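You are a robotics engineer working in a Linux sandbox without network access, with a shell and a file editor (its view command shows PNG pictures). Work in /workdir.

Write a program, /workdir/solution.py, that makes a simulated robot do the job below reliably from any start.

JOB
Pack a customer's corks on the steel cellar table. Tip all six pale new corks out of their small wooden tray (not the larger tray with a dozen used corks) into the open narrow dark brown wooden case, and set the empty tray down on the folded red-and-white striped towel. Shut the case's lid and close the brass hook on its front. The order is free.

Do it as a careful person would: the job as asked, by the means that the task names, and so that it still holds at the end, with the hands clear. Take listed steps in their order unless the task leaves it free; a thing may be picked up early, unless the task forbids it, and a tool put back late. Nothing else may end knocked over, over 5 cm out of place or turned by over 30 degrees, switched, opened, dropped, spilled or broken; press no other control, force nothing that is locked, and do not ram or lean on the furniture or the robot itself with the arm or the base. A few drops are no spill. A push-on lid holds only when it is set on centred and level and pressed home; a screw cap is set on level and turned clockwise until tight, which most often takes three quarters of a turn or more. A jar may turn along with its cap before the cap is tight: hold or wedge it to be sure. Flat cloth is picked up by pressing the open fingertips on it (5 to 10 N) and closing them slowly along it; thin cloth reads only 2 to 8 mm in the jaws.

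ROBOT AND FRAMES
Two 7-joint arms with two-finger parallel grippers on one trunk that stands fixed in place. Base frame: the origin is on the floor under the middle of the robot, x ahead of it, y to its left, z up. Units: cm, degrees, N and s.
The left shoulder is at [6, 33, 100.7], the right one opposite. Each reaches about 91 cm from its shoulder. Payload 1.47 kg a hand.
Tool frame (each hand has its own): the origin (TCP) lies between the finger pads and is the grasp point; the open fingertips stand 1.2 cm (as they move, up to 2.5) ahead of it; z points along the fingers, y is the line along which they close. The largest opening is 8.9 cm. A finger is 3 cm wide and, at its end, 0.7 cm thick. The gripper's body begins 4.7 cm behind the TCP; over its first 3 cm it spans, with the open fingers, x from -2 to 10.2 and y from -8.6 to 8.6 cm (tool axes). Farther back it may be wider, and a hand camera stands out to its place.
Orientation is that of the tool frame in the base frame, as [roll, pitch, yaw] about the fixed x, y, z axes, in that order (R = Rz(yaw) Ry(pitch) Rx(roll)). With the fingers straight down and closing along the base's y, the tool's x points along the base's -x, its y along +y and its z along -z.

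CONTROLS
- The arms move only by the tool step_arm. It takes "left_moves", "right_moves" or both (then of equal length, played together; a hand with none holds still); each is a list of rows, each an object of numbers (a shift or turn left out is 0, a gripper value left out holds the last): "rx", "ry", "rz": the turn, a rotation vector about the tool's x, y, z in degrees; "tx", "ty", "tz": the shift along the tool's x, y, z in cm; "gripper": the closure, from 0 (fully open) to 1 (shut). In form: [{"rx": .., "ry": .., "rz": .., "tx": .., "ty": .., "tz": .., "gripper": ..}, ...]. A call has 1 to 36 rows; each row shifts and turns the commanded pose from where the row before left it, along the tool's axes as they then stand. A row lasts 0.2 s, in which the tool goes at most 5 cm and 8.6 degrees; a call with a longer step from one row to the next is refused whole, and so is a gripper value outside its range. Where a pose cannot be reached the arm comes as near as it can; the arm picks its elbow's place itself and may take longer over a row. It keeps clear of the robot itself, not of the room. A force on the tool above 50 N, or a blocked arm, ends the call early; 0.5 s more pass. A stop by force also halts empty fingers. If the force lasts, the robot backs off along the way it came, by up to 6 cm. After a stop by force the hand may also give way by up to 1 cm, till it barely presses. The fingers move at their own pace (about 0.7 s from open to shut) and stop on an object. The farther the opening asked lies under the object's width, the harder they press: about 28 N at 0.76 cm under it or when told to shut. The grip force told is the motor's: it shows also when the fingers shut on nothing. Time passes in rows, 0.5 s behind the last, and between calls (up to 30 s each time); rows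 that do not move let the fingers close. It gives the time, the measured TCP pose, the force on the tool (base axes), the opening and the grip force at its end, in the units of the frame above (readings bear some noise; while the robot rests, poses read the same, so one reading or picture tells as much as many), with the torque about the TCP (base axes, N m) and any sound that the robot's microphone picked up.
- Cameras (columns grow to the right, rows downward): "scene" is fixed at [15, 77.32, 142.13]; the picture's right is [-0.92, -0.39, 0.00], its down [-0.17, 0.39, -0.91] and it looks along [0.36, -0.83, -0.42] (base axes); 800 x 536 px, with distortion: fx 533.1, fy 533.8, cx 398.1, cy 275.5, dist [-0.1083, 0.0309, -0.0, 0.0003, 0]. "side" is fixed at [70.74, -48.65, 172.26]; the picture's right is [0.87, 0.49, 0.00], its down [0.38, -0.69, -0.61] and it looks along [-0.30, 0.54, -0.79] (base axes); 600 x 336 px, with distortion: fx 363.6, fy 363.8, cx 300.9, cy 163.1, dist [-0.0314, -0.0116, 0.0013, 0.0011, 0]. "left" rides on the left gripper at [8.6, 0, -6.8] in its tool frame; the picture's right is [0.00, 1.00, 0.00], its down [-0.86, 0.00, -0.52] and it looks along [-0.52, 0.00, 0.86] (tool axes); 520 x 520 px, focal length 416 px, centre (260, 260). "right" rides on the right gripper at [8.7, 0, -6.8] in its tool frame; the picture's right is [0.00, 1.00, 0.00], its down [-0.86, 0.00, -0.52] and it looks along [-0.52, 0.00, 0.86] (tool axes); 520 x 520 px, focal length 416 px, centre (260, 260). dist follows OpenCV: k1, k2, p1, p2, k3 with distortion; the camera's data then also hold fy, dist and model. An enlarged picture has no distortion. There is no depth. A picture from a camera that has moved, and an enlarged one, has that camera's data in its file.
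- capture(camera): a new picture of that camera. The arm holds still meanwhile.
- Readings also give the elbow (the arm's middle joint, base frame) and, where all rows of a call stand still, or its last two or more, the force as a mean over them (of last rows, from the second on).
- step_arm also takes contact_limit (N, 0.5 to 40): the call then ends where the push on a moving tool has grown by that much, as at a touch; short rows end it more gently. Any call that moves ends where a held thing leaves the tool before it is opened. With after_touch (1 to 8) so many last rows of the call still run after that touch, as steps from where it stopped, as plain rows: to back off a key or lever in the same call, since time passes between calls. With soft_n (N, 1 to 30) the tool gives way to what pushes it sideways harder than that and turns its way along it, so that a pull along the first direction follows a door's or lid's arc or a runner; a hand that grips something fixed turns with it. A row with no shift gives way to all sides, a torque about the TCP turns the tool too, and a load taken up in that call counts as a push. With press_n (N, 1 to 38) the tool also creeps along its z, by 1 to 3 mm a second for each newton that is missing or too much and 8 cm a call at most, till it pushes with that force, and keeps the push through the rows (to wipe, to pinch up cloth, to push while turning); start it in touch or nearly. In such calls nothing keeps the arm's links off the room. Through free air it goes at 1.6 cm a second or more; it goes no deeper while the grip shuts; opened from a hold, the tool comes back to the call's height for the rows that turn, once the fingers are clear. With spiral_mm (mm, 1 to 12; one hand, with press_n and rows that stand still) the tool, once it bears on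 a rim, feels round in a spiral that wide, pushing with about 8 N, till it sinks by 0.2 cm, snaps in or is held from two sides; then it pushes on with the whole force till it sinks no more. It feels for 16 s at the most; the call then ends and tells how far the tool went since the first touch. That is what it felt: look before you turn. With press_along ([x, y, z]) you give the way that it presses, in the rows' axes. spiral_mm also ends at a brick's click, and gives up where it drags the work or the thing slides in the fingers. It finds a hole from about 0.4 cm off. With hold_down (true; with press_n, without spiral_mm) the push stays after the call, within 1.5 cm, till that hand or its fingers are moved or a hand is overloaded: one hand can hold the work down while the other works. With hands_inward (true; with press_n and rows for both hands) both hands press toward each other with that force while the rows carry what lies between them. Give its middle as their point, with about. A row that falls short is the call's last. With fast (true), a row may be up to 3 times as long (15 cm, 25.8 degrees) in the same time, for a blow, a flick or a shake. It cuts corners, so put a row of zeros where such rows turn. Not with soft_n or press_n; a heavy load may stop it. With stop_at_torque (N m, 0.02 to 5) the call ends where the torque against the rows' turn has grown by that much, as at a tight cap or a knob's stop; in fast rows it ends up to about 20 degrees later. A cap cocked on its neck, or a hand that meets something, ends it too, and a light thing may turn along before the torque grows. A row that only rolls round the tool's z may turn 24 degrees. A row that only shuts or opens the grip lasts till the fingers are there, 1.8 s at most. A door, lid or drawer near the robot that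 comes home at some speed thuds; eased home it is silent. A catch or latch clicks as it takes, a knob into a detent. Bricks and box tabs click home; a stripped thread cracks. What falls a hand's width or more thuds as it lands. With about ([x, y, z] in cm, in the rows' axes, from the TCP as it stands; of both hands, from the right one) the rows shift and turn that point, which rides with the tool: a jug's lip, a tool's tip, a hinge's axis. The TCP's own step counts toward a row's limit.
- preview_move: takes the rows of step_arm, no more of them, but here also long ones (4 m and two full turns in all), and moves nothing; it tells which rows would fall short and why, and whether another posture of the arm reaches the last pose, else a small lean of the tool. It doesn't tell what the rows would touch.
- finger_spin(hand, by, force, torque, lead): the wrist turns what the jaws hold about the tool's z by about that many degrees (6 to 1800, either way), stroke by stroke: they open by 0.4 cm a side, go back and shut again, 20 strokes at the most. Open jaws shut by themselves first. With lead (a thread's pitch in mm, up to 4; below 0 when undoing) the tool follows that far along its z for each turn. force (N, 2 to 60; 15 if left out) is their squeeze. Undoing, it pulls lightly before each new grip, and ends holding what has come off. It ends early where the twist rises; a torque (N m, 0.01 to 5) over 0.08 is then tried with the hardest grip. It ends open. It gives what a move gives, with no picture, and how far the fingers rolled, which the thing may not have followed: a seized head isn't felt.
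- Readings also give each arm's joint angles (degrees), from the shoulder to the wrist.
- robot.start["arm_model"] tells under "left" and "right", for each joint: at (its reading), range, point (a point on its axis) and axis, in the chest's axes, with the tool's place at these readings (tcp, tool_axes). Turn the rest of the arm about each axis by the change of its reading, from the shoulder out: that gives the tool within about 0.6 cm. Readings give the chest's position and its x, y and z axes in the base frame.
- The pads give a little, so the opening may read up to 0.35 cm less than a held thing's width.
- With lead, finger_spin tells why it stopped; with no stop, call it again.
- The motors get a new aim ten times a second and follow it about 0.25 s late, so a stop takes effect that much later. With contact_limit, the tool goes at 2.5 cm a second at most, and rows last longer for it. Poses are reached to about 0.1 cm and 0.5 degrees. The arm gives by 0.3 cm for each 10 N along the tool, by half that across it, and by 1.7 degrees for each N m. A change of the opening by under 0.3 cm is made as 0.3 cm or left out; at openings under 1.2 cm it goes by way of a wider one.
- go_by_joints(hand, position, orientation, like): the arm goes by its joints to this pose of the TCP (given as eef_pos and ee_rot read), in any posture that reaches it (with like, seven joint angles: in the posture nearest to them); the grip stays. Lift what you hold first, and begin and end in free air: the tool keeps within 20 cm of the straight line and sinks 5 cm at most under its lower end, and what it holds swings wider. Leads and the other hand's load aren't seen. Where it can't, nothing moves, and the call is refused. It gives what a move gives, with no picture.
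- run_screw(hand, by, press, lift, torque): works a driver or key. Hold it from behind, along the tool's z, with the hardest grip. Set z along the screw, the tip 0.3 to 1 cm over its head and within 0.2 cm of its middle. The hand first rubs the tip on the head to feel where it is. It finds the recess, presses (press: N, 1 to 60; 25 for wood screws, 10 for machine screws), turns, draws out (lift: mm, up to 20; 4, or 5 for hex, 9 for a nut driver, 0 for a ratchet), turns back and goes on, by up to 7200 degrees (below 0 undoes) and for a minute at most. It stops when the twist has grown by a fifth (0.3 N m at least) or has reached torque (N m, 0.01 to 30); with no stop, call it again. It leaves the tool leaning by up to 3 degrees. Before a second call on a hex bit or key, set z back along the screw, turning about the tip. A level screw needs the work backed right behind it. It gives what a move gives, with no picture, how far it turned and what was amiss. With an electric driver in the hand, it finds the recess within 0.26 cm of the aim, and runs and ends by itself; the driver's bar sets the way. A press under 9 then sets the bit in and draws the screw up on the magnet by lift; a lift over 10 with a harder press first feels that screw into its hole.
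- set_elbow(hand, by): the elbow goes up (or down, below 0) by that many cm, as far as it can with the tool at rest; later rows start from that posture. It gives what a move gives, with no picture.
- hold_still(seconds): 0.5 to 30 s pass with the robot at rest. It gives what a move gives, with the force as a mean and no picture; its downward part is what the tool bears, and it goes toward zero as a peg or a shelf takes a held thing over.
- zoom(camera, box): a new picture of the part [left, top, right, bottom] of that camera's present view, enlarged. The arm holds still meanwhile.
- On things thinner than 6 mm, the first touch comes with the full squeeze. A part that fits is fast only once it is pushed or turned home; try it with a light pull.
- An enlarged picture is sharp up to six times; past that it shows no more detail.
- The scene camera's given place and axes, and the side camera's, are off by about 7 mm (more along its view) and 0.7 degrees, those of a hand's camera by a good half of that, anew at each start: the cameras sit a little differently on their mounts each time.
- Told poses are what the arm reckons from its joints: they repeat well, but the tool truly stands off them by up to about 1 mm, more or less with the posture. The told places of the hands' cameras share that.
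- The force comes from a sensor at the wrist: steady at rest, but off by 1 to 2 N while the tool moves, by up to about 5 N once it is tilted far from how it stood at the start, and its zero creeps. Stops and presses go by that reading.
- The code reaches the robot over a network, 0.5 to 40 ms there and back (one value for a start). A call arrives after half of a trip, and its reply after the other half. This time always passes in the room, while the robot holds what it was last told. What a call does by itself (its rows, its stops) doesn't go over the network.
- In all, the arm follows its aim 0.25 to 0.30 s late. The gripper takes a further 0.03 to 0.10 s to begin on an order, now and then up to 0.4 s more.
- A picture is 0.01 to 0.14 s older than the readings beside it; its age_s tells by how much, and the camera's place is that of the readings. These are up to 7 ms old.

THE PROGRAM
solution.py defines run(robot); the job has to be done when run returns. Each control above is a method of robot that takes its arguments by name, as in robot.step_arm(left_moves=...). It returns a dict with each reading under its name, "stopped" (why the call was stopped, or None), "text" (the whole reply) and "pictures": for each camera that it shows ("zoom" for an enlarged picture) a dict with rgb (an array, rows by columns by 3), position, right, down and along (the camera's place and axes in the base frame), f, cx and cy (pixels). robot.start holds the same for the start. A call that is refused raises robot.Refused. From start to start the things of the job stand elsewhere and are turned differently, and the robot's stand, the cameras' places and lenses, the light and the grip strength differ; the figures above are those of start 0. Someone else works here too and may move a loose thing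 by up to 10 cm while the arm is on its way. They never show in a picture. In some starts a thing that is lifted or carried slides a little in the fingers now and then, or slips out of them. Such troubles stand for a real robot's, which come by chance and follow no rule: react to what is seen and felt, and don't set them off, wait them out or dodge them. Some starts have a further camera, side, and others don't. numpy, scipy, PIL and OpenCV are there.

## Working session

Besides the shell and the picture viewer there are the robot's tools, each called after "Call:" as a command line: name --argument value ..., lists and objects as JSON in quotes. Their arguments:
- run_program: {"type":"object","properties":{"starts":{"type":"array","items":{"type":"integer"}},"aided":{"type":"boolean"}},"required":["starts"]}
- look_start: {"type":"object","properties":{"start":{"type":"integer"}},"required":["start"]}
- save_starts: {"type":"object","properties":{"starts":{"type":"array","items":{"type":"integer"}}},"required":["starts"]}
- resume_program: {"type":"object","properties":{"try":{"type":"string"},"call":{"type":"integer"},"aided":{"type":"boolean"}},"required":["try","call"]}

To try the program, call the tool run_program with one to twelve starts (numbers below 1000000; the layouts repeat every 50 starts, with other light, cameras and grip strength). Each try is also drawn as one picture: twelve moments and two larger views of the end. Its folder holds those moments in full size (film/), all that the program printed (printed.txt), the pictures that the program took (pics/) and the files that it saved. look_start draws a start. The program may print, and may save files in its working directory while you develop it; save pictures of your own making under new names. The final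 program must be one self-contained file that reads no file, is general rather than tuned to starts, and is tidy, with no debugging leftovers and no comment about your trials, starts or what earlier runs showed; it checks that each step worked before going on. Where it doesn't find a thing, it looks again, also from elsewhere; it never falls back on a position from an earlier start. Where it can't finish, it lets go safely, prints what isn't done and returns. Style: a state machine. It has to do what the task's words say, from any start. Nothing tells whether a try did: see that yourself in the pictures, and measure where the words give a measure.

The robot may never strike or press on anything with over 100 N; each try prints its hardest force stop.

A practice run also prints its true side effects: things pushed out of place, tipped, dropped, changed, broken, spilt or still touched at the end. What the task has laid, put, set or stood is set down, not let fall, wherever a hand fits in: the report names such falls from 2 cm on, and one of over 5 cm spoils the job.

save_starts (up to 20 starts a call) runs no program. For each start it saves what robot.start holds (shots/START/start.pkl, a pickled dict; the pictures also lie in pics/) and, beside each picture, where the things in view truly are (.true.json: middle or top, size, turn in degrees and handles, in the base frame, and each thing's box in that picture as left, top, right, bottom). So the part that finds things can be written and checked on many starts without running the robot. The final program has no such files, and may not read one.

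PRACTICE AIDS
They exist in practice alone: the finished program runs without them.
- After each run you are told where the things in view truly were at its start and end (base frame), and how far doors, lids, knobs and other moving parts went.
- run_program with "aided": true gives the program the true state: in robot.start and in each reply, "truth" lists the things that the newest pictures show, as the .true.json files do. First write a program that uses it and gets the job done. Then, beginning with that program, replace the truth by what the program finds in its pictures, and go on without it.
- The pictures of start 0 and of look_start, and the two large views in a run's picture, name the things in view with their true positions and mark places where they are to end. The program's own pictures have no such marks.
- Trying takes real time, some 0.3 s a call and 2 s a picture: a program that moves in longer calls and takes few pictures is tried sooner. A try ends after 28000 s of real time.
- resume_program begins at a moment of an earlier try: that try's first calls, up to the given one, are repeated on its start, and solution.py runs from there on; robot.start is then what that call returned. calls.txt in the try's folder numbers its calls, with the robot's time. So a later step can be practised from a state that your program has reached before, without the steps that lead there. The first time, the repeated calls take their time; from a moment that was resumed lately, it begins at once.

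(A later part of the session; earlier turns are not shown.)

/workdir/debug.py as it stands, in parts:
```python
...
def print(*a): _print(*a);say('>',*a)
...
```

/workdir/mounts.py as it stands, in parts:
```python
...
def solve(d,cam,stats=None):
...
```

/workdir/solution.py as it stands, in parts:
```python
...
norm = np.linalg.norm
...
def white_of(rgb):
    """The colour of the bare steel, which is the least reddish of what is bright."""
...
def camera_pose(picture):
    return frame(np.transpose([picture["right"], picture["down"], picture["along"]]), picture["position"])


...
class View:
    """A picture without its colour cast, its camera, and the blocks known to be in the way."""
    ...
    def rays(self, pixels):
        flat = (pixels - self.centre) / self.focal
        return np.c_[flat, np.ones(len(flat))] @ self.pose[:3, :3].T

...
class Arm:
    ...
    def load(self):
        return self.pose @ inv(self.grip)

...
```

View /workdir/v/a.png

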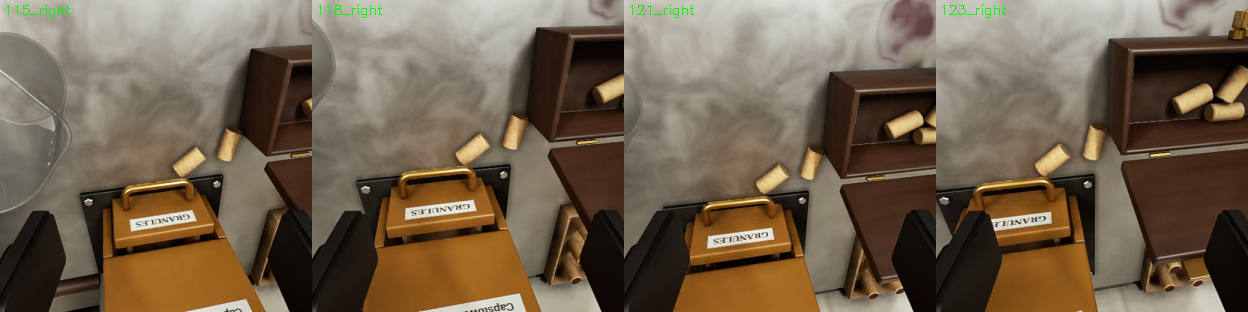

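```bash
cd /workdir && ls shots | tr '\n' ' '; python3 - <<'E'
import json,glob,numpy as np
seen={}
for f in sorted(glob.glob('shots/0/*.true.json')+glob.glob('shots/0/*/*.true.json')):
    d=json.load(open(f));d=d if isinstance(d,list) else d.get('things',d)
    for t in d:
        if any(k in t['name'] for k in('mill','jug','case')): seen[t['name']]={k:v for k,v in t.items() if k not in('box','name')}
for k,v in seen.items(): print(k,str(v)[:260])
E
cat > t39.py <<'E'
from solution import *
import json,cv2
def pic(f):
    d=json.load(open(f[:-4]+'.json'));d['rgb']=cv2.imread(f)[:,:,::-1].copy();return d
V=[]
for n in('115','123'):
    p=pic(f'runs/032_start81079/pics/{n}_right.png');V.append(View(p,camera_pose(p),white_of(p['rgb'])))
def tri(a,b):
    A=np.zeros((3,3));B=np.zeros(3)
    for v,px in zip(V,(a,b)):
        r=v.rays(np.array([px],float)/.6)[0];r/=norm(r);P=np.eye(3)-np.outer(r,r);A+=P;B+=P@v.eye
    return (np.linalg.solve(A,B)-[65.8,3,88]).round(1)
o=936
for n,a,b in(('plate L',(223,174),(1095-o,174)),('handle L',(190,183),(1058-o,180)),('drawer top L',(207,196),(1072-o,195)),('body top L',(222,232),(1085-o,240))): print(n,tri(a,b))
E
python3 t39.py
```

```text
0 1 10 11 12 13 14 15 16 17 18 19 2 20 21 22 23 24 25 26 27 28 29 3 4 5 6 7 8 9 presentation case {'centre': [54.7, 3.0, 91.7], 'size': [25.0, 11.0, 7.5], 'yaw': -90.0, 'tilt': 0, 'foot_top_z': [88.0, 95.5]}
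sommelier case lid {'centre': [62.7, 2.9, 100.9], 'handles': [[64.6, -4.5, 106.9]], 'moves': 'turns', 'axis': [0.0, 1.0, 0.0], 'pivot': [60.4, 3.0, 95.5], 'now': 105.0, 'shut_open': [0.0, 105.0]}
sommelier case hook {'centre': [48.2, 4.6, 92.6], 'handles': [[47.2, 3.0, 92.5]], 'moves': 'turns', 'axis': [-1.0, 0.0, 0.0], 'pivot': [49.2, 3.0, 92.5], 'now': 70.0, 'shut_open': [0.0, 70.0]}
plate L [ 12.1 -13.6   1. ]
handle L [ 12.3 -19.1   1.5]
drawer top L [ 12.8 -17.4   4.4]
body top L [ 16.7 -16.3   8.5]
```

```bash
cd /workdir; ls; wc -l solution.py src/*.py; cat build.sh; diff -r src src_031 && echo same_src; md5sum solution.py; ls -d tries/032* 2>/dev/null | head -20
```

```text
base.py
base2.py
build.sh
col.pkl
col.py
common.py
debug.py
dev.py
drop.py
ed.py
explore.py
extra.py
fing0.py
fing1.py
fing2.py
fing3.py
geo.py
geo2.py
kin.py
lg.py
lid.py
lidfn.py
mkdrop.sh
mkmove.sh
mkres.py
mont.py
mounts.pkl
mounts.py
mounts2.pkl
mounts3.pkl
move.py
ov.py
ov2.py
pics
proto.py
proto2.py
proto3.py
rep.py
runs
seg.pkl
shots
solution.py
src
src_016
src_021
src_028
src_031
start0
stub.py
summ.py
t1.py
t10.py
t11.py
t12.py
t13.py
t14.py
t15.py
t16.py
t17.py
t18.py
t19.pkl
t19.py
t2.py
t20.py
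t21.pkl
t21.py
t22.py
t23.py
t24.py
t25.py
t26.py
t27.py
t28.py
t29.py
t3.pkl
t3.py
t30.py
t31.py
t32.py
t33.py
t34.py
t35.py
t36.py
t37.py
t38.py
t39.py
t4.py
t5.py
t6.py
t7.py
t8.py
t9.py
tri.py
v
vis0.py
  1428 solution.py
   121 src/a_geometry.py
   206 src/b_fitting.py
   131 src/c_things.py
   202 src/d_finding.py
   139 src/e_poses.py
   128 src/f_arm.py
   501 src/g_job.py
  2856 total
#!/bin/bash
cd /workdir
cat src/[a-g]_*.py > solution.py
if [ "$1" != final ]; then
  python3 - <<'P' >> solution.py
import re
s=open('/workdir/src/g_job.py').read()
print("\nSTATES="+repr(sorted(set(re.findall(r'self\.(\w+)\b(?!\()',s))&set(re.findall(r'def (\w+)\(self\):',s))-{'grip_on_table','grip_on_case'})))
P
  cat debug.py >> solution.py
  [ -n "$2" ] && cat "$2" >> solution.py
fi
python3 -c "import solution" && python3 -m pyflakes solution.py 2>/dev/null | head
same_src
2a518800fbd3030920dc8852454bf48a  solution.py
```

```bash
cd /workdir; sed -n 1,470p solution.py
```

```text
import contextlib
import copy
import itertools
from collections import Counter, namedtuple

import cv2
import numpy as np
from scipy.spatial.transform import Rotation

inv = np.linalg.inv
norm = np.linalg.norm
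X, Y, Z = np.eye(3)


# ---------------------------------------------------------------- geometry

def sin(degrees):
    return np.sin(np.radians(degrees))


def cos(degrees):
    return np.cos(np.radians(degrees))


def frame(axes=np.eye(3), origin=(0, 0, 0)):
    pose = np.eye(4)
    pose[:3, :3], pose[:3, 3] = axes, origin
    return pose


def shift(x=0.0, y=0.0, z=0.0):
    return frame(origin=(x, y, z))


def turn(x=0.0, y=0.0, z=0.0):
    """A turn by the rotation vector (x, y, z) in degrees."""
    return frame(Rotation.from_rotvec([x, y, z], degrees=True).as_matrix())


def twist(steps):
    """The pose, or poses, given by a shift and a rotation vector."""
    steps = np.asarray(steps, float)
    poses = np.zeros(steps.shape[:-1] + (4, 4))
    poses[..., :3, :3] = Rotation.from_rotvec(steps[..., 3:], degrees=True).as_matrix()
    poses[..., :3, 3], poses[..., 3, 3] = steps[..., :3], 1
    return poses


def difference(start, end):
    """The shift and rotation vector from one pose to another, in the first one's axes."""
    step = inv(start) @ end
    return np.r_[step[:3, 3], Rotation.from_matrix(step[:3, :3]).as_rotvec(degrees=True)]


def subdivided(poses, step, swing):
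    """The way along some poses, without the first, in steps of at most so many cm and degrees."""
    way = []
    for start, end in zip(poses, poses[1:]):
        whole = difference(start, end)
        count = int(np.ceil(max(norm(whole[:3]) / step, norm(whole[3:]) / swing, 1)))
        way.extend(start @ twist(np.outer(np.arange(1, count + 1) / count, whole)))
    return way


def place(pose, points):
    """Points given in a frame, or in each of a stack of frames, as seen from outside."""
    origin = pose[:3, 3] if pose.ndim == 2 else pose[:, None, :3, 3]
    return np.asarray(points, float) @ pose[..., :3, :3].swapaxes(-1, -2) + origin


def apart(one, other):
    return norm(one[:2, 3] - other[:2, 3])


def heading(pose):
    return np.degrees(np.arctan2(pose[1, 0], pose[0, 0]))


def slope(pose):
    return np.degrees(np.arccos(np.clip(pose[2, 2], -1, 1)))


def smooth(share):
    share = np.clip(share, 0, 1)
    return share * share * (3 - 2 * share)


def grid(*axes):
    return np.array(list(itertools.product(*axes)), float)


class Box:
    """A block given by its extents along the axes of a frame."""

    def __init__(self, x, y, z, pose=np.eye(4)):
        self.extents = np.array([x, y, z], float)
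        self.pose = pose

    def at(self, pose):
        return Box(*self.extents, pose @ self.pose)

    def points(self, spacing=1.0):
        axes = [np.linspace(low, high, 2 + int((high - low) / spacing)) for low, high in self.extents]
        return place(self.pose, grid(*axes))

    def distance(self, points):
        local = place(inv(self.pose), points)
        low, high = self.extents.T
        return norm(np.maximum(0, np.maximum(low - local, local - high)), axis=-1)

    def crossed(self, eye, points, reach=1.0):
        """Whether the rays from the eye, reach times as long as to the points, meet the block."""
        start = place(inv(self.pose), eye)
        rays = place(inv(self.pose), points) - start
        times = (self.extents.T[:, None] - start) / np.where(rays == 0, 1e-9, rays)
        enter, leave = times.min(0).max(1), times.max(0).min(1)
        return (enter < leave) & (leave > 0) & (enter < reach)


def clearance(points, boxes):
    return min(box.distance(points).min() for box in boxes)


# ---------------------------------------------------------------- pictures

# A tone is (brightness, red over green, green over blue), all as logarithms.
TONES = np.array([[1 / 3, 1 / 3, 1 / 3], [1, -1, 0], [0, 1, -1]])


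def light(rgb):
    """Pixel values with the camera's flattening of bright colours undone."""
    return (rgb + 6) / (1 - 0.7 * (rgb / 255) ** 2)


def white_of(rgb):
    """The colour of the bare steel, which is the least reddish of what is bright."""
    pixels = cv2.GaussianBlur(np.float32(rgb), (0, 0), 1.5).reshape(-1, 3)
    pixels = pixels[pixels.mean(1) >= min(70, np.median(pixels.mean(1)))]
    redness = light(pixels[:, 0]) / light(pixels[:, 2])
    low, high = np.percentile(redness, [3, 25])
    return np.median(pixels[(redness >= low) & (redness <= high)], 0)


def camera_pose(picture):
    return frame(np.transpose([picture["right"], picture["down"], picture["along"]]), picture["position"])


def sample(image, pixels):
    rows = np.float32(np.clip(pixels, -9, 9999)).reshape(-1, pixels.shape[-2], 2)
    parts = [cv2.remap(image, rows[first:first + 30000], None, cv2.INTER_LINEAR, borderMode=cv2.BORDER_REPLICATE)
             for first in range(0, len(rows), 30000)]
    return np.concatenate(parts).reshape(pixels.shape[:-1] + image.shape[2:])


class View:
    """A picture without its colour cast, its camera, and the blocks known to be in the way."""

    def __init__(self, picture, pose, white, blinds=()):
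        self.pose, self.eye, self.blinds = pose, pose[:3, 3], list(blinds)
        self.focal = picture["f"]
        self.centre = np.array([picture["cx"], picture["cy"]]) - 0.5
        self.colour = (cv2.GaussianBlur(np.float32(picture["rgb"]), (0, 0), 0.7) + 6) / np.float32(white + 6)
        self.tones = np.log(light(cv2.GaussianBlur(np.float32(picture["rgb"]), (0, 0), 1.2)) / light(white)) @ TONES.T
        self.size = np.array(self.colour.shape[1::-1])

    def project(self, points):
        local = place(inv(self.pose), points)
        return self.centre + self.focal * local[..., :2] / np.maximum(local[..., 2:], 1e-3)

    def rays(self, pixels):
        flat = (pixels - self.centre) / self.focal
        return np.c_[flat, np.ones(len(flat))] @ self.pose[:3, :3].T

    def frames(self, pixels):
        return ((pixels > 4) & (pixels < self.size - 5)).all(-1)

    def behind(self, blinds):
        """The same view with more blocks in the way."""
        view = copy.copy(self)
        view.blinds = self.blinds + blinds
        return view

    def hides(self, points):
        hidden = np.zeros(len(points), bool)
        for blind in self.blinds:
            hidden |= blind.crossed(self.eye, points)
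        return hidden

    def shows(self, points):
        return self.frames(self.project(points)) & ~self.hides(points)

    def likeness(self, *bands):
        """For each pixel, from 0 to 1, how well its tone lies in one of the bands (lowest tone, highest tone)."""
        margins = [(np.minimum(self.tones - low, high - self.tones) / [0.3, 0.08, 0.08]).min(2) for low, high in bands]
        return np.float32(np.clip(np.max(margins, 0) + 0.5, 0, 1))


# ---------------------------------------------------------------- fitting outlines to pictures

# edges(eye) gives rows of (point, direction, inward normal); contrast holds the changes of tone
# that may mark the way inward across an edge.
Shape = namedtuple("Shape", "edges contrast")
Match = namedtuple("Match", "pose quality seen")
SCATTER = np.vstack([np.zeros(6), np.random.default_rng(0).normal(size=(399, 6))])


def segment(start, end, inward, spacing=0.35):
    start, end = np.array(start, float), np.array(end, float)
    length = norm(end - start)
    count = max(2, int(length / spacing))
    points = start + np.outer((np.arange(count) + 0.5) / count, end - start)
    return np.hstack([points, np.tile(np.r_[(end - start) / length, inward], (count, 1))])


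def moved(pose, edges):
    return np.hstack([place(pose, edges[:, :3]), edges[:, 3:6] @ pose[:3, :3].T, edges[:, 6:] @ pose[:3, :3].T])


def silhouette(box, eye, rounding=0.15):
    """The edges of a block with rounded edges that stand against the background."""
    eye = place(inv(box.pose), eye)
    low, high = box.extents.T
    edges = []
    for axis, sides in itertools.product(range(3), grid((-1, 1), (-1, 1))):
        side = np.insert(sides, axis, 0)
        corner = np.where(side > 0, high, low)
        if np.count_nonzero(side * (eye - corner) > 0) == 1:
            outward = np.cross(np.eye(3)[axis], eye - corner)
            outward *= np.sign(outward @ side) / norm(outward)
            ends = np.tile(corner + rounding * (outward - side), (2, 1))
            ends[:, axis] = low[axis] + 0.3, high[axis] - 0.3
            edges.append(segment(*ends, -outward))
    return moved(box.pose, np.vstack(edges))


class Probe:
    """The edges of a shape that a view shows, ready to be compared with the picture."""

    def __init__(self, view, shape, pose):
        edges = shape.edges(place(inv(pose), view.eye))
        self.view, self.contrast, self.total = view, shape.contrast @ TONES, len(edges)
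        edges = edges[view.shows(place(pose, edges[:, :3]))]
        self.points = edges[:, :3]
        self.pixels, ahead, within = (self.project(pose, way) for way in (0, 0.01 * edges[:, 3:6], 0.01 * edges[:, 6:]))
        self.along = (ahead - self.pixels) / (norm(ahead - self.pixels, axis=1, keepdims=True) + 1e-12)
        across = self.along[:, ::-1] * [1, -1]
        self.inward = across * np.sign((across * (within - self.pixels)).sum(1, keepdims=True))
        self.scale = view.focal / norm(place(pose, self.points) - view.eye, axis=1)

    def project(self, poses, offset=0):
        return self.view.project(place(poses, self.points + offset))

    def strength(self, change):
        return norm(np.maximum(change @ self.contrast.T, 0), axis=-1)

    def scores(self, poses):
        """How well the picture has edges where each pose puts them; the wider the poses scatter, the coarser."""
        pixels = self.project(poses)
        reach = np.clip(0.5 * (pixels * self.inward).sum(-1).std(0), 1.5, 0.45 * self.scale + 1.5)[:, None]
        inner, outer = (sample(self.view.colour, pixels + way * reach * self.inward) for way in (1, -1))
        return np.tanh(self.strength(2 * (inner - outer) / (inner + outer)) / 3).sum(1)

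    def offsets(self, tolerance):
        """For each edge point, the pixels inward to the picture's nearest edge, and its weight."""
        steps = np.arange(-7, 7.1, 0.5)
        across = self.pixels[:, None] + steps[:, None] * self.inward[:, None]
        profile = np.mean([sample(self.view.colour, across + k * self.along[:, None]) for k in range(-2, 3)], 0)
        strength = self.strength((profile[:, 4:] - profile[:, :-4]) / profile.mean(1, keepdims=True))
        before, here, after = strength[:, :-2], strength[:, 1:-1], strength[:, 2:]
        offsets = steps[3:-3] + 0.25 * (before - after) / np.minimum(before - 2 * here + after, -1e-6)
        peaks = (here >= before) & (here > after) & (here > 0.35)
        offsets = np.where(peaks, offsets, 0)
        weights = peaks * np.tanh(here / 1.2) / (1 + (offsets / tolerance[:, None]) ** 2)
        best = np.arange(len(weights)), weights.argmax(1)
        return offsets[best], weights[best]


def probes_of(sights, pose):
    probes = [Probe(view, shape, pose) for view, shape in sights]
    return [probe for probe in probes if len(probe.points) > 4]


def fit(sights, guess, spread, search=6):
    """Fit a pose to pairs of (view, shape); spread is the guess's uncertainty as a shift and a turn."""
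    spread = np.array(spread, float) + 1e-4
    step, cloud = np.zeros(6), SCATTER * spread
    for _ in range(search):
        steps = step + cloud
        probes, poses = probes_of(sights, guess @ twist(step)), guess @ twist(steps)
        scores = sum(probe.scores(poses) for probe in probes) - 0.5 * ((steps / spread) ** 2).sum(1)
        best = steps[np.argsort(-scores)[:20]]
        step = best[:5].mean(0)
        cloud = SCATTER @ np.linalg.cholesky(1.5 * np.cov(best.T) + np.diag((0.03 * spread) ** 2)).T
    for slack in (2.5, 2, 1.5, 1, 1):
        stiffness, pull, quality, seen = np.diag(spread ** -2), -step / spread ** 2, [], 0
        for probe in probes_of(sights, guess @ twist(step)):
            tolerance = slack * np.clip(0.08 * probe.scale, 1, 2)
            offsets, weights = probe.offsets(tolerance)
            nudged = probe.project(guess @ twist(step + 0.01 * np.eye(6)))
            slopes = ((nudged - probe.pixels) * probe.inward).sum(-1) / 0.01
            weighted = 0.2 * slopes * weights / tolerance ** 2
            stiffness += weighted @ slopes.T
            pull += weighted @ offsets
            quality += list(weights)
            seen += len(weights) / probe.total / len(sights)
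        step = step + np.linalg.solve(stiffness, pull)
    return Match(guess @ twist(step), sum(quality) / max(len(quality), 1), seen)


def candidates(view, likeness, inside, outside, poses, count):
    """The poses, well apart, that best put the inside points on a colour and the outside points off it."""
    pixels = grid(*map(np.arange, view.size[::-1] // 4))[:, ::-1] * 4 + 1.5
    hidden = view.hides(view.eye + 18 * view.rays(pixels)).reshape(view.size[::-1] // 4)
    evidence = (likeness - 0.25) * cv2.resize(np.float32(~hidden), tuple(map(int, view.size)))
    evidence = cv2.copyMakeBorder(evidence[1:-1, 1:-1], 1, 1, 1, 1, cv2.BORDER_CONSTANT, value=0)
    if not len(poses):
        return []
    scores = np.concatenate([sample(evidence, view.project(place(part, inside))).mean(1)
                             - sample(evidence, view.project(place(part, outside))).mean(1)
                             for part in np.array_split(poses, len(poses) // 4000 + 1)])
    found = []
    while len(found) < count and scores.max() > 0.15:
        found.append(poses[scores.argmax()])
        near = norm(poses[:, :3, 3] - found[-1][:3, 3], axis=1) < 4
        alike = np.abs((poses[:, :3, :3] * found[-1][:3, :3]).sum(1)).min(1) > cos(30)
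        scores[near & alike] = -1
    return found


# ---------------------------------------------------------------- the hands' own shape

FULL_WIDTH = 8.88
BLACK = np.array([[-4.0, 0, 0], [0, -5.0, 0]])

# The outline of one finger as its hand's camera sees it, in the tool frame: start, end, inward.
OPEN_FINGER = [((1.6, 5.17, -0.7), (1.6, 5.17, 0.6), -Y), ((1.4, 4.7, 1.105), (1.4, 5.05, 1.105), -Z),
               ((1.1, 4.44, 0.95), (-0.9, 4.44, 0.942), -Z), ((-1.39, 4.44, 0.4), (-1.39, 4.44, -1.5), X)]
SHUT_FINGER = [((1.4, 0.2, 2.343), (1.4, 0.55, 2.343), -Z), ((1.6, 0.606, 1.8), (1.6, 0.606, 0.45), -Y),
               ((1.0, 0.8, 0.976), (1.0, 1.2, 0.976), -Z), ((1.0, 1.273, 0.7), (1.0, 1.273, -1.3), -Y)]

HAND = [Box((-3.3, 3.3), (-6, 6), (-15, -4.7)), Box((-5.9, -3.3), (-2.5, 2.5), (-12.5, -8.4)),
        Box((3.3, 11.6), (-1.3, 1.3), (-10, -6.5))]


def fingertip(width):
    """How far the fingertips stand ahead of the TCP at an opening."""
    return 2.5 - 5.5 * (1 - np.sqrt(1 - (width / 13.8) ** 2))


def fingers(width):
    half, tip = width / 2, fingertip(width)
    parts = [((half - 0.15, half + 1.55), (tip - 4.5, tip + 0.15)), ((half / 2, half + 3.5), (-8, tip - 3.3))]
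    return [Box((-1.8, 1.8), sorted(side * np.array(y)), z) for side in (-1, 1) for y, z in parts]


def camera_mount(shots, white):
    """The correction of a hand camera's told pose, from pairs of (picture, tool pose), open and shut."""
    sights = []
    for (picture, tool), finger in zip(shots, (OPEN_FINGER, SHUT_FINGER)):
        edges = np.vstack([segment(*np.multiply(line, (1, side, 1)), 0.06) for line in finger for side in (-1, 1)])
        edges = moved(inv(camera_pose(picture)) @ tool, edges)
        sights.append((View(picture, np.eye(4), white), Shape(lambda eye, edges=edges: edges, BLACK)))
    match = fit(sights, np.eye(4), (0.35, 0.35, 0.45, 0.35, 0.35, 0.35), search=9)
    return match._replace(pose=inv(match.pose))


# ---------------------------------------------------------------- the things

TABLE = 88.0
STEEL = (-1.5, -0.12, -0.15), (2.0, 0.17, 0.2)
ON_TABLE = np.array([1, 1, 0, 0, 0, 2.5])
OFF_LEVEL = np.array([0, 0, 1, 4, 4, 0])
IN_FINGERS = np.array([0.4, 0.7, 0.8, 9, 2.5, 1.5])

# The case's frame: origin under its middle, x toward the hinge, y to the left, z up.
BODY = Box((-5.5, 5.5), (-12.5, 12.5), (0, 7.5))
HOOK_SWEEP = Box((-8.5, -5.5), (-2.2, 6.3), (1.8, 7.3))
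RIM, LID_OPEN = 7.5, 105
LID = Box((-11.2, -0.2), (-12.5, 12.5), (0, 1.6))
TAB = Box((-13, -11.2), (-10, -5), (0.9, 1.4))
PIN = Box((-12.6, -11.2), (-0.7, 0.7), (-0.2, 1.3))
DARK = np.array([[-4.5, 0, 0], [0, 8.0, 0]])
BROWN = (-3.5, 0.16, 0.0), (-0.65, 0.75, 0.6)

# The tray's frame: origin under its middle, y along its longer side.
TRAY = Box((-6.5, 6.5), (-7.5, 7.5), (0, 2.2))
LOADED_TRAY = Box((-6.8, 6.8), (-7.8, 7.8), (0, 2.8))
WALL = 0.6
PALE = np.array([[8.0, 0, 0], [0, 0, 12.0]])
WOOD = (-1.25, 0.05, 0.22), (1.8, 0.75, 0.85)

# The hook's frame: origin on its pivot, axes those of the case when it is closed.
HOOK_ARM = Box((-1.2, -0.2), (0.9, 1.6), (0.5, 5.3))
HOOK_HEAD = Box((-1.2, -0.2), (-0.6, 1.6), (4.6, 5.3))
BRASS = np.array([[3.0, 0, 0], [0, 0, 6.0]])

CORKS, CORK_LENGTH, CORK_WIDTH = 6, 4.4, 2.4
SHADED_CORK = (-2.6, 0.2, 0.5), (-0.8, 0.9, 1.3)
WINE = (-2.6, 0.4, -0.7), (0.0, 3.0, 0.08)

TOWEL_TOP = TABLE + 1.7
SUPPORTS = TABLE, TOWEL_TOP, TABLE + RIM
RED = (-2.4, 0.8, -0.4), (1.0, 3.0, 0.45)


def hinge(angle):
    return shift(5.7, 0, RIM) @ turn(y=angle)


def hook_pivot(angle):
    return shift(-5.5, 0, 4.5) @ turn(x=-angle)


def case_blocks(angle=LID_OPEN):
    return [BODY, LID.at(hinge(angle)), TAB.at(hinge(angle)), PIN.at(hinge(angle)), HOOK_SWEEP]


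def joint_shape(blocks, others, contrast, rounding=0.15):
    """The common silhouette of some blocks, but for where other blocks lie beside it."""
    def edges(eye):
        lines = np.vstack([silhouette(block, eye, rounding) for block in blocks])
        beside = lines[:, :3] - 0.3 * lines[:, 6:]
        return lines[~np.any([block.crossed(eye, beside, 9) for block in blocks + others], 0)]

    return Shape(edges, contrast)


def case_shape(angle=LID_OPEN):
    blocks = case_blocks(angle)
    return joint_shape(blocks[:2], blocks[2:], DARK)


def tray_edges(eye):
    edges = [silhouette(TRAY, eye)]
    for quarter in range(4):
        wall = turn(z=90 * quarter)
        out, half = (7.5, 5.5) if quarter % 2 else (6.5, 6.5)
        edges.append(moved(wall, segment((out - WALL, -half, 2.2), (out - WALL, half, 2.2), X)))
        if place(inv(wall), eye)[0] > out:
            edges.append(moved(wall, segment((out, -half, 2.2), (out, half, 2.2), -X)))
    return np.vstack(edges)


def cork_edges(eye):
    """The silhouette of a cork whose length lies along x."""
    radius, half = CORK_WIDTH / 2, CORK_LENGTH / 2
    toward = np.degrees(np.arctan2(eye[2], eye[1]))
    edges = [moved(turn(x=toward + side), segment((0.3 - half, radius, 0), (half - 0.3, radius, 0), -Y))
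             for side in (-88, 88)]
    for end, angle in grid((-1, 1), range(0, 360, 20)):
        outward = np.array([0, cos(angle), sin(angle)])
        point = end * half * X + radius * outward
        if (eye - point) @ outward * (eye - point)[0] * end < 0:
            edges.append(np.r_[point, np.cross(X, outward), -point])
    return np.vstack(edges)


TRAY_SHAPE, CORK_SHAPE = Shape(tray_edges, PALE), Shape(cork_edges, PALE)


# ---------------------------------------------------------------- finding the things

NOTHING = Match(None, 0, 0)


def best_of(matches):
    return max([NOTHING, *matches], key=lambda match: (match.quality - 0.35) * min(match.seen, 0.8))


def sure(match):
```

```bash
cd /workdir; sed -n 470,930p solution.py
```

```text
def sure(match):
    return match.quality > 0.42 and match.seen > 0.15


def discounted(match, support):
    """A match marked down where other evidence, from 0 to 1, does not support it."""
    return match._replace(quality=match.quality * smooth(support))


def ring(half_x, half_y, height):
    points = grid(np.linspace(-half_x, half_x, 7), np.linspace(-half_y, half_y, 7), [height])
    return points[(np.abs(points[:, :2]) > [half_x - 0.01, half_y - 0.01]).any(1)]


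def share(view, likeness, points):
    """How much of a colour there is at those of the points that the view shows."""
    points = points[view.shows(points)]
    return sample(likeness, view.project(points)).mean() if len(points) else 0.0


def spread_over(view, colour, attitudes, spacing):
    """Some poses, repeated all over those parts of the table where a view shows a colour."""
    middle = np.mean(attitudes, 0)[:3, 3]
    places = grid(np.arange(25, 95, spacing), np.arange(-65, 55, spacing), [0])
    pixels = view.project(places + middle)
    places = places[view.frames(pixels) & (sample(cv2.dilate(view.likeness(colour), np.ones((31, 31))), pixels) > 0.5)]
    poses = np.tile(attitudes, (len(places), 1, 1, 1))
    poses[..., :3, 3] += places[:, None]
    return poses.reshape(-1, 4, 4)


def fit_case(view, guess, angle, spread=0.5):
    return fit([(view, case_shape(angle))], guess, spread * ON_TABLE)


def find_case(view, angle):
    poses = spread_over(view, BROWN, [shift(z=TABLE) @ turn(z=yaw) for yaw in range(-40, 41, 10)], 1.3)
    if not len(poses):
        return NOTHING
    lid = place(hinge(angle), grid((-10, -6, -2), (-11, -4, 4, 11), [0.8]))
    inside = np.vstack([grid((-4.5, 0, 4.5), (-11.3, -6, 6, 11.3), (1, 6.5)), lid])
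    around = case_shape(angle).edges(view.eye - poses[:, :3, 3].mean(0))[::6]
    brown = view.likeness(BROWN)
    guesses = candidates(view, 1.25 * brown - 0.25, inside, around[:, :3] - 1.5 * around[:, 6:], poses, count=6)
    matches = [fit_case(view, guess, angle, 1.5) for guess in guesses]
    return best_of(discounted(match, share(view, brown, place(match.pose, inside)) / 0.75) for match in matches)


def lid_angle(view, case):
    """The lid's angle and the match of the case that together fit the picture best."""
    angles = (0, 5, 10, 17, 25, 40, 60, 80, 95, LID_OPEN)
    matches = [fit([(view, case_shape(angle))], case, 0.5 * ON_TABLE, search=3) for angle in angles]
    return max(zip(angles, matches), key=lambda pair: pair[1].quality)


def hook_closed(view, case):
    shape = joint_shape([HOOK_ARM, HOOK_HEAD], [], BRASS, 0.05)
    match = fit([(view, shape)], case @ hook_pivot(0), (0.08, 0.08, 0.05, 6, 0, 0))
    return match.quality > 0.55 and abs(difference(case, match.pose)[3]) < 6


def fit_tray(view, guess, spread=0.6):
    """Fit a tray that stands on something; it is taken as level where it nearly is."""
    match = fit([(view, TRAY_SHAPE)], guess, spread * (ON_TABLE + OFF_LEVEL), search=8)
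    x, y, z = match.pose[:3, 3]
    support = min(SUPPORTS, key=lambda height: abs(height - z))
    if abs(z - support) < 0.85 and slope(match.pose) < 3.5:
        level = shift(x, y, support) @ turn(z=heading(match.pose))
        return fit([(view, TRAY_SHAPE)], level, 0.3 * ON_TABLE, search=3)
    return match


def as_small_tray(view, match):
    """Mark a match down unless it is wood inside, ends at its walls and holds no wine-stained corks."""
    wood = view.likeness(WOOD)
    floor = place(match.pose, grid(np.arange(-5, 5.1, 0.3), np.arange(-6, 6.1, 0.3), [2]))
    contrast = share(view, wood, floor) - share(view, wood, place(match.pose, ring(8, 9, 1.5)))
    stained = share(view, view.likeness(WINE), floor) > 0.003
    return discounted(match, 0 if stained else contrast / 0.5)


def find_tray(view, poses, spread, count):
    guesses = candidates(view, view.likeness(WOOD), ring(5.6, 6.6, 2), ring(8, 9, 1.5), poses, count)
    rough = best_of(as_small_tray(view, fit([(view, TRAY_SHAPE)], guess, spread)) for guess in guesses)
    return rough if rough is NOTHING else as_small_tray(view, fit_tray(view, rough.pose, 0.4))


def find_level_tray(view, height):
    poses = spread_over(view, WOOD, [shift(z=height) @ turn(z=yaw) for yaw in range(0, 180, 10)], 1.0)
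    return find_tray(view, poses, 1.2 * ON_TABLE, count=4)


def find_leaning_tray(view, case):
    """Look for a tray that has one edge down and leans on the case."""
    attitudes = [shift(z=TABLE + 0.5 + 7 * sin(tilt)) @ turn(z=yaw) @ turn(y=tilt) @ turn(z=edge)
                 for yaw, tilt, edge in grid(range(0, 360, 15), (28, 48), (0, 90))]
    poses = spread_over(view, WOOD, attitudes, 1.0)
    return find_tray(view, poses[BODY.at(case).distance(poses[:, :3, 3]) < 9], ON_TABLE + 1.5 * OFF_LEVEL, count=12)


def plan_view(view, likeness, plane, half_x, half_y, cell):
    """A colour as it lies on the plane of a frame: the points, its likeness there, and which are seen."""
    rows, columns = np.arange(-half_x, half_x + 0.01, cell), np.arange(-half_y, half_y + 0.01, cell)
    points = place(plane, grid(rows, columns, [0]))
    seen = np.float32(view.shows(points)).reshape(len(rows), len(columns))
    points = points.reshape(seen.shape + (3,))
    return points, sample(likeness, view.project(points)) * seen, seen


def stencil(length, width, angle, cell, size):
    """A turned rectangle in the middle of a square plan of cells."""
    cells = grid(*[np.arange(-size, size + 1) * cell] * 2)
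    margin = (np.array([length, width]) / 2 - np.abs(cells @ turn(z=angle)[:2, :2])).min(1)
    return np.float32(np.clip(margin / cell + 0.5, 0, 1)).reshape(2 * size + 1, -1)


def correlate(plan, kernel):
    return cv2.filter2D(plan, -1, kernel, borderType=cv2.BORDER_CONSTANT)


def find_towel(view):
    cell, best, best_score = 0.4, NOTHING, 0
    points, red, seen = plan_view(view, view.likeness(RED), shift(60, 5, TOWEL_TOP - 0.6), 40, 55, cell)
    evidence = (cv2.morphologyEx(red, cv2.MORPH_CLOSE, np.ones((7, 7))) - 0.2) * seen
    for angle in range(0, 90, 3):
        square = cv2.GaussianBlur(stencil(15, 15, angle, cell, 30), (0, 0), 2) * (cell / 15) ** 2
        scores = correlate(evidence, square)
        spot = np.unravel_index(scores.argmax(), scores.shape)
        if scores[spot] > best_score:
            best_score, shown = scores[spot], correlate(seen, square)[spot]
            best = Match(shift(*points[spot]) @ turn(z=angle), best_score / max(shown, 0.25), shown)
    return best


def corks_in_plan(points, cork, seen, cell):
    """Poses of the corks, lying or standing, that best cover the cork-coloured parts of a plan."""
    size = int(3 / cell)
    attitudes = [turn(z=angle) for angle in range(0, 180, 15)] + [turn(y=90)]
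    stencils = [stencil(CORK_LENGTH, CORK_WIDTH, angle, cell, size) for angle in range(0, 180, 15)]
    stencils.append(stencil(CORK_WIDTH, CORK_WIDTH, 0, cell, size))

    def best_spot(others):
        taken = np.zeros(np.add(cork.shape, 2 * size), np.float32)
        for kind, row, column in others:
            taken[row:row + 2 * size + 1, column:column + 2 * size + 1] += cv2.dilate(stencils[kind], np.ones((3, 3)))
        evidence = cork * (taken[size:-size, size:-size] < 0.5) - (seen - cork) - 0.02
        gains = np.array([correlate(evidence, kernel) for kernel in stencils]) * cell ** 2
        return np.unravel_index(gains.argmax(), gains.shape), gains.max()

    spots = []
    while len(spots) < CORKS:
        spot, gain = best_spot(spots)
        if gain < 2:
            break
        spots.append(spot)
        for index in range(len(spots)):
            spots[index] = best_spot(spots[:index] + spots[index + 1:])[0]
    return [shift(*points[row, column]) @ attitudes[kind] for kind, row, column in spots]


def count_corks(view, case):
    """How many corks can be told apart inside the case; some may lie under others."""
    walls = [Box((-5.5, -4.8), (-12.5, 12.5), (0, RIM)), Box((-5.5, 5.5), (11.8, 12.5), (0, RIM)),
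             Box((-5.5, 5.5), (-12.5, -11.8), (0, RIM))]
    view = view.behind([wall.at(case) for wall in walls])
    plan = plan_view(view, view.likeness(WOOD, SHADED_CORK), case @ shift(z=2.2), 5.2, 12.2, 0.2)
    return len(corks_in_plan(*plan, 0.2))


def fit_cork(view, guess):
    """Fit a cork that lies or stands near a guess, marked down unless it is pale and has steel round it."""
    x, y = guess[:2, 3]
    lying = shift(x, y, TABLE + CORK_WIDTH / 2) @ turn(z=heading(guess))
    standing = shift(x, y, TABLE + CORK_LENGTH / 2) @ turn(y=90)
    match = best_of([fit([(view, CORK_SHAPE)], lying, (0.5, 0.5, 0, 0, 0, 15)),
                     fit([(view, CORK_SHAPE)], standing, (0, 0.8, 0.8, 0, 0, 0))])
    if match is NOTHING:
        return match
    body = place(match.pose, grid(np.linspace(-2, 2, 9), *[np.linspace(-0.7, 0.7, 4)] * 2))
    around = place(shift(*match.pose[:2, 3], TABLE), ring(4, 4, 0.5))
    pale, on_steel = share(view, view.likeness(WOOD), body), share(view, view.likeness(STEEL), around)
    return discounted(match, min(pale / 0.9, on_steel / 0.4, match.seen / 0.9))


def find_strays(view, case):
    """Matches of the new corks that lie on the table round the case."""
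    view = view.behind([block.at(case) for block in case_blocks()])
    points, cork, seen = plan_view(view, view.likeness(WOOD), case @ shift(-6, -4, CORK_WIDTH / 2), 19, 39, 0.3)
    _, labels, sizes, _ = cv2.connectedComponentsWithStats(np.uint8(cork > 0.5))
    cork *= sizes[labels, cv2.CC_STAT_AREA] * 0.3 ** 2 < 70
    return [fit_cork(view, guess) for guess in corks_in_plan(points, cork, seen, 0.3)]


# ---------------------------------------------------------------- tool poses and paths

DOWN = turn(x=180)                      # fingers down, camera on the far side
INWARD = turn(z=180) @ DOWN             # fingers down, camera on the robot's side
SLANTED = turn(y=-45) @ DOWN            # fingers down and ahead, camera above them
PINCH_WIDTH = 1.6
CORK_PLAY = 1.3                         # how much wider than a cork the fingers open for it
CORK_APPROACH = 20                      # how far the hand feels its way to a cork
FRONT_LIMIT = 4.8                       # how near to the open lid the tray may come, along the case's x
PASSING_Y = 22                          # where a carried tray clears the case's left end
PERCH_Y = -6.5                          # where the case's front and end walls bear the tray
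HAND_POINTS = np.vstack([block.points() for block in HAND + [Box((-1.6, 1.6), (-2.2, 2.2), (-4.7, 2.4))]])
TRAY_POINTS = TRAY.points()


def eased(path, count):
    return [path(share) for share in smooth(np.arange(1, count + 1) / count)]


def levelled(tray):
    return shift(*tray[:3, 3]) @ turn(z=heading(tray @ turn(z=90)) - 90)


def half_extents(tray):
    return np.abs(tray[:2, :2]) @ TRAY.extents[:2, 1]


def pinch(quarter, along, lean, side):
    """The tool in the tray's frame, astride a wall; side +1 or -1 says which way along it the camera stands."""
    wall = turn(z=90 * quarter) @ shift(x=WALL / 2 - TRAY.extents[quarter % 2, 1])
    tips = shift(0, along, WALL + 0.08 + 1.6 * abs(sin(lean)))
    return wall @ tips @ turn(x=side * lean) @ turn(z=90 * side) @ DOWN @ shift(z=-fingertip(PINCH_WIDTH))


def on_short_wall(grip):
    return abs(grip[1, 1]) > 0.7


def wall_facing(tray, inward):
    """The wall from which the way into the tray is nearest to a direction."""
    return max(range(4), key=lambda quarter: (tray @ turn(z=90 * quarter))[:3, 0] @ inward)


def gaps_in_wall(quarter):
    """Places along a wall, first those between the standing corks."""
    return (0, -1.2, 1.2) if quarter % 2 else (-2.25, 2.25, 0, -4.6)


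def room(tray, grip):
    """How far a held tray, given in the case's frame, and the hand are from the case."""
    return clearance(np.vstack([place(tray, TRAY_POINTS), place(tray @ grip, HAND_POINTS)]), case_blocks())


def free_way(tool, margin, length=8):
    """Whether the hand can come along its fingers to a pose in the case's frame, clear of the case and the table."""
    points = np.vstack([place(tool @ shift(z=-back), HAND_POINTS) for back in range(0, length + 1, 4)])
    return clearance(points, case_blocks()) > margin and points[:, 2].min() > 0.1


def cork_grips(wanted, corks, open_place):
    """Ways to grip a cork on the table as (cork, tool pose, width), the best first.

    The fingers should keep clear of the other corks, and the hand should lean toward an open place.
    """
    ways = []
    for cork, (lean, spin) in itertools.product(wanted, grid((0, -15, -30, 20, 40), (0, 90, 180, 270))):
        standing = abs(cork[2, 0]) > 0.7
        width = CORK_LENGTH if spin % 180 and not standing else CORK_WIDTH
        tips = shift(*cork[:2, 3], TABLE + 0.45 + 1.6 * abs(sin(lean))) @ turn(z=heading(cork @ turn(z=90)) + 90 + spin)
        tool = tips @ turn(y=-lean) @ DOWN @ shift(z=-fingertip(width))
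        jaws = [block.at(tool) for block in fingers(width + CORK_PLAY)]
        gaps = [clearance(place(other, np.outer((-1.2, 0, 1.2), X)), jaws) for other in corks if other is not cork]
        ways.append((apart(tool @ shift(z=-10), open_place) - 12 * min([1.5, *gaps]), cork, tool, width))
    return [way[1:] for way in sorted(ways, key=lambda way: way[0])]


def low_path(tray, grip, front=FRONT_LIMIT):
    """Tray poses just above the table, round the lid to beside the case, in the case's frame."""
    (x, y), half = tray[:2, 3], half_extents(tray)
    if y > -12.5 and x < 8:
        return [tray]

    def beside(ahead):
        poses = [shift(ahead, -14.4 - half[1] - aside - y) @ tray for aside in np.arange(0, 6, 0.25)]
        free = (pose for pose in poses if all(room(shift(x=step) @ pose, grip) > 1.5 for step in (-1.5, 0, 1.5)))
        return next(free, poses[-1])

    way = min(0, front - half[0] - x)
    return subdivided([tray, *map(beside, np.linspace(0, way, 1 + int(np.ceil(-way / 2))))], 2, 8)


def path_over_case(start, spin):
    """Tray poses up from beside the case and over its end, turning by spin degrees, in the case's frame."""
    x, y, z = start[:3, 3]
    height = RIM + 3

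    def over(share):
        turned = turn(z=heading(start) + spin * np.clip((share - 0.25) / 0.75, 0, 1))
        front = FRONT_LIMIT - half_extents(turned)[0]
        middle = np.interp(share, (0, 0.25), (x, front)), np.interp(share, (0, 0.55), (y, PERCH_Y)), height
        return shift(*middle) @ turned

    return eased(lambda share: shift(z=(height - z) * share) @ start, 5) + eased(over, 14 + int(abs(spin) / 7))


def pouring(tilt):
    """The tray in the case's frame, tipped over a long wall that stays just above the opening.

    Till the tray stands on edge that wall is near the front and central, as tumbling corks fly a little; only then
    does the tray swing to the left, so that the hand passes the lid.
    """
    swing = smooth((tilt - 95) / 9)
    yaw = 2 + 22 * smooth((tilt - 45) / 50) + 5 * swing
    turned = turn(z=yaw) @ turn(x=11 * smooth((tilt - 60) / 35)) @ turn(y=tilt)
    lowest = place(turned, grid([0], (-7.5, 7.5), (-2.2, 0)))[:, 2].min()
    lip = shift(-3.3 + 4 * sin(yaw), -0.7 + 4.7 * swing, RIM + 0.8 - lowest)
    return lip @ turned @ shift(-6.5, 0, -2.2)


LID_SECTION = np.vstack([Box(block.extents[0], (-7.5, -7.5), block.extents[2]).points(0.1) for block in (LID, TAB)])


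def fork(angle, extra=0.0):
    """The tool in the case's frame, and its opening, with the lid's tab loosely between the fingers."""
    pitch = np.interp(angle, (0, 60, LID_OPEN), (50, 53, 55))
    depth = np.interp(angle, (0, 15, 50, 78, LID_OPEN), (1.3, 1.4, 2.6, 2.9, 3.6))
    tab = shift(*place(hinge(angle), (-13, -7.5, 1.1))) @ turn(y=pitch - 90) @ turn(z=90) @ DOWN
    section = place(inv(tab) @ hinge(angle), LID_SECTION)
    between = section[section[:, 2] < depth + 0.2, 1]
    opening = min(8.8, np.ptp(between) + 0.6 + extra)
    return tab @ shift(0, between.max() + 0.3 + (extra - opening) / 2, depth - fingertip(opening)), opening


def pushing_hook(angle):
    """The shut fingers in the case's frame, with a tip's edge against the hook's arm."""
    touch = place(hook_pivot(angle), (-0.35, 1.6, 4.3)) + (0, 0.62, -0.85)
    return shift(*touch) @ SLANTED @ shift(-1.6, 0, -2.5)


# ---------------------------------------------------------------- the arms

ROW = "tx", "ty", "tz", "rx", "ry", "rz"
SAFE_HEIGHT = TABLE + 26
ARM_LENGTH = 64                         # from the shoulder to the middle of the wrist
EASY_POSTURE = [15, -15, 0, 95, 0, 100, -165]   # the elbow in the arm's upright plane, free to come forward
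WRIST_BACK, WRIST_ASIDE = 24.7, 7.6     # where that middle lies from the TCP, along the tool and across it


class Setback(Exception):
    """A step did not work out; the job goes on from a fresh look."""


class FellShort(Setback):
    """An arm did not get to where it was sent."""


def closure(opening):
    return float(np.clip(1 - opening / FULL_WIDTH, 0, 1))


class Arm:
    def __init__(self, robot, readings, side):
        self.robot, self.readings, self.side = robot, readings, side
        self.sign = 1 if side == "left" else -1
        self.shoulder = np.array([6, 33 * self.sign, 100.7])
        self.midway = turn(z=-90 * self.sign) @ DOWN
        self.mount, self.white = np.eye(4), None
        self.grip = None                # the tool's pose in the frame of the thing that it holds
        self.held = None                # the width of the part between its fingers

    @property
    def pose(self):
        axes = Rotation.from_euler("xyz", self.readings[self.side + "_ee_rot"], degrees=True).as_matrix()
        return frame(axes, self.readings[self.side + "_eef_pos"])

    @property
    def width(self):
        return self.readings[self.side + "_width"]

    @property
    def load(self):
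        return self.pose @ inv(self.grip)

    def blocks(self):
        return [block.at(self.pose) for block in HAND + fingers(self.width)]

    def grips(self, width):
        return -0.3 - 0.1 * width < self.width - width < 0.5

    def can_reach(self, pose):
        x, y, z = place(inv(pose), self.shoulder)
        return np.hypot(np.hypot(x, y) - WRIST_ASIDE, z + WRIST_BACK) < ARM_LENGTH

    def near(self, pose):
        """The pose, drawn back toward the robot as far as the arm's length asks."""
        return next(filter(self.can_reach, (shift(x=-back) @ pose for back in np.arange(0, 30, 0.25))), pose)

    def raised(self, pose):
        return self.near(shift(z=max(0, SAFE_HEIGHT - pose[2, 3])) @ pose)

    def play(self, rows, **limits):
        """Run rows; tells whether a touch ended them."""
        for first in range(0, len(rows), 36):
            reply = self.robot.step_arm(**{self.side + "_moves": rows[first:first + 36]}, **limits)
            self.readings.update(reply)
            if self.grip is not None and not self.grips(self.held):
                self.grip = self.held = None
                raise Setback(f"the {self.side} hand lost its hold")
            if reply["stopped"] and not limits:
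                raise Setback(f"the {self.side} arm was stopped: {reply['stopped']}")
            if reply["stopped"]:
                return True
        return False

    def rows(self, poses, step, swing):
        way = [self.pose, *subdivided([self.pose, *poses], step, swing)]
        return [dict(zip(ROW, difference(start, end).tolist())) for start, end in zip(way, way[1:])]

    def at(self, pose):
        miss = difference(self.pose, pose)
        return norm(miss[:3]) < 0.8 and norm(miss[3:]) < 4

    def move(self, *poses, step=4.5, swing=8, opening=None):
        rows = self.rows(poses, step, swing)
        if opening is not None:
            rows[0]["gripper"] = closure(opening)
        self.play(rows)
        if not self.at(poses[-1]) and norm(difference(self.pose, poses[-1])[:3]) < 2.5:
            self.play(self.rows(poses[-1:], 1, 3))
        if not self.at(poses[-1]):
            raise FellShort(f"the {self.side} arm fell short of its aim")

    def rise(self, height, **options):
        self.move(self.near(shift(z=height) @ self.pose), **options)

    def feel(self, pose, force, step=1.0):
        """Go gently toward a pose; tells whether something was touched."""
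        return self.play(self.rows([pose], step, 8), contact_limit=force)

    def travel(self, pose, opening=None):
        """Go near a pose over the top of everything, turning the wrist the way that it can go."""
        start, end = self.raised(self.pose), self.raised(pose)
        way = [start, end]
        if norm(difference(start, end)[3:]) > 125:
            way.insert(1, shift(*(start + end)[:3, 3] / 2) @ self.midway)
        self.move(*map(self.near, subdivided([self.pose, *way, self.near(pose)], 4, 7.5)), opening=opening)

    def look_out(self, x, y, z, opening=FULL_WIDTH):
        """Go to a place on this arm's side from where its camera overlooks the table, and unwind the joints."""
        yaw = np.clip(1.6 * (y - 24), 0, 35)
        pose = self.near(shift(x, y * self.sign, z) @ turn(x=-10 * self.sign) @ turn(z=yaw * self.sign) @ INWARD)
        with contextlib.suppress(FellShort):
            self.travel(pose, opening)
        shoulder_turn, _, arm_twist, *_ = self.readings[self.side + "_joint angles"]
        if not self.at(pose) or z > SAFE_HEIGHT and abs(shoulder_turn - arm_twist - EASY_POSTURE[0]) > 45:
            angles = Rotation.from_matrix(pose[:3, :3]).as_euler("xyz", degrees=True)
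            self.readings.update(self.robot.go_by_joints(
                hand=self.side, position=pose[:3, 3].tolist(), orientation=angles.tolist(), like=EASY_POSTURE))

    def set_opening(self, opening):
        self.grip = self.held = None
        self.play([{"gripper": closure(opening)}])

    def picture(self):
        return self.robot.capture(camera=self.side)["pictures"][self.side]


# ---------------------------------------------------------------- the job
```

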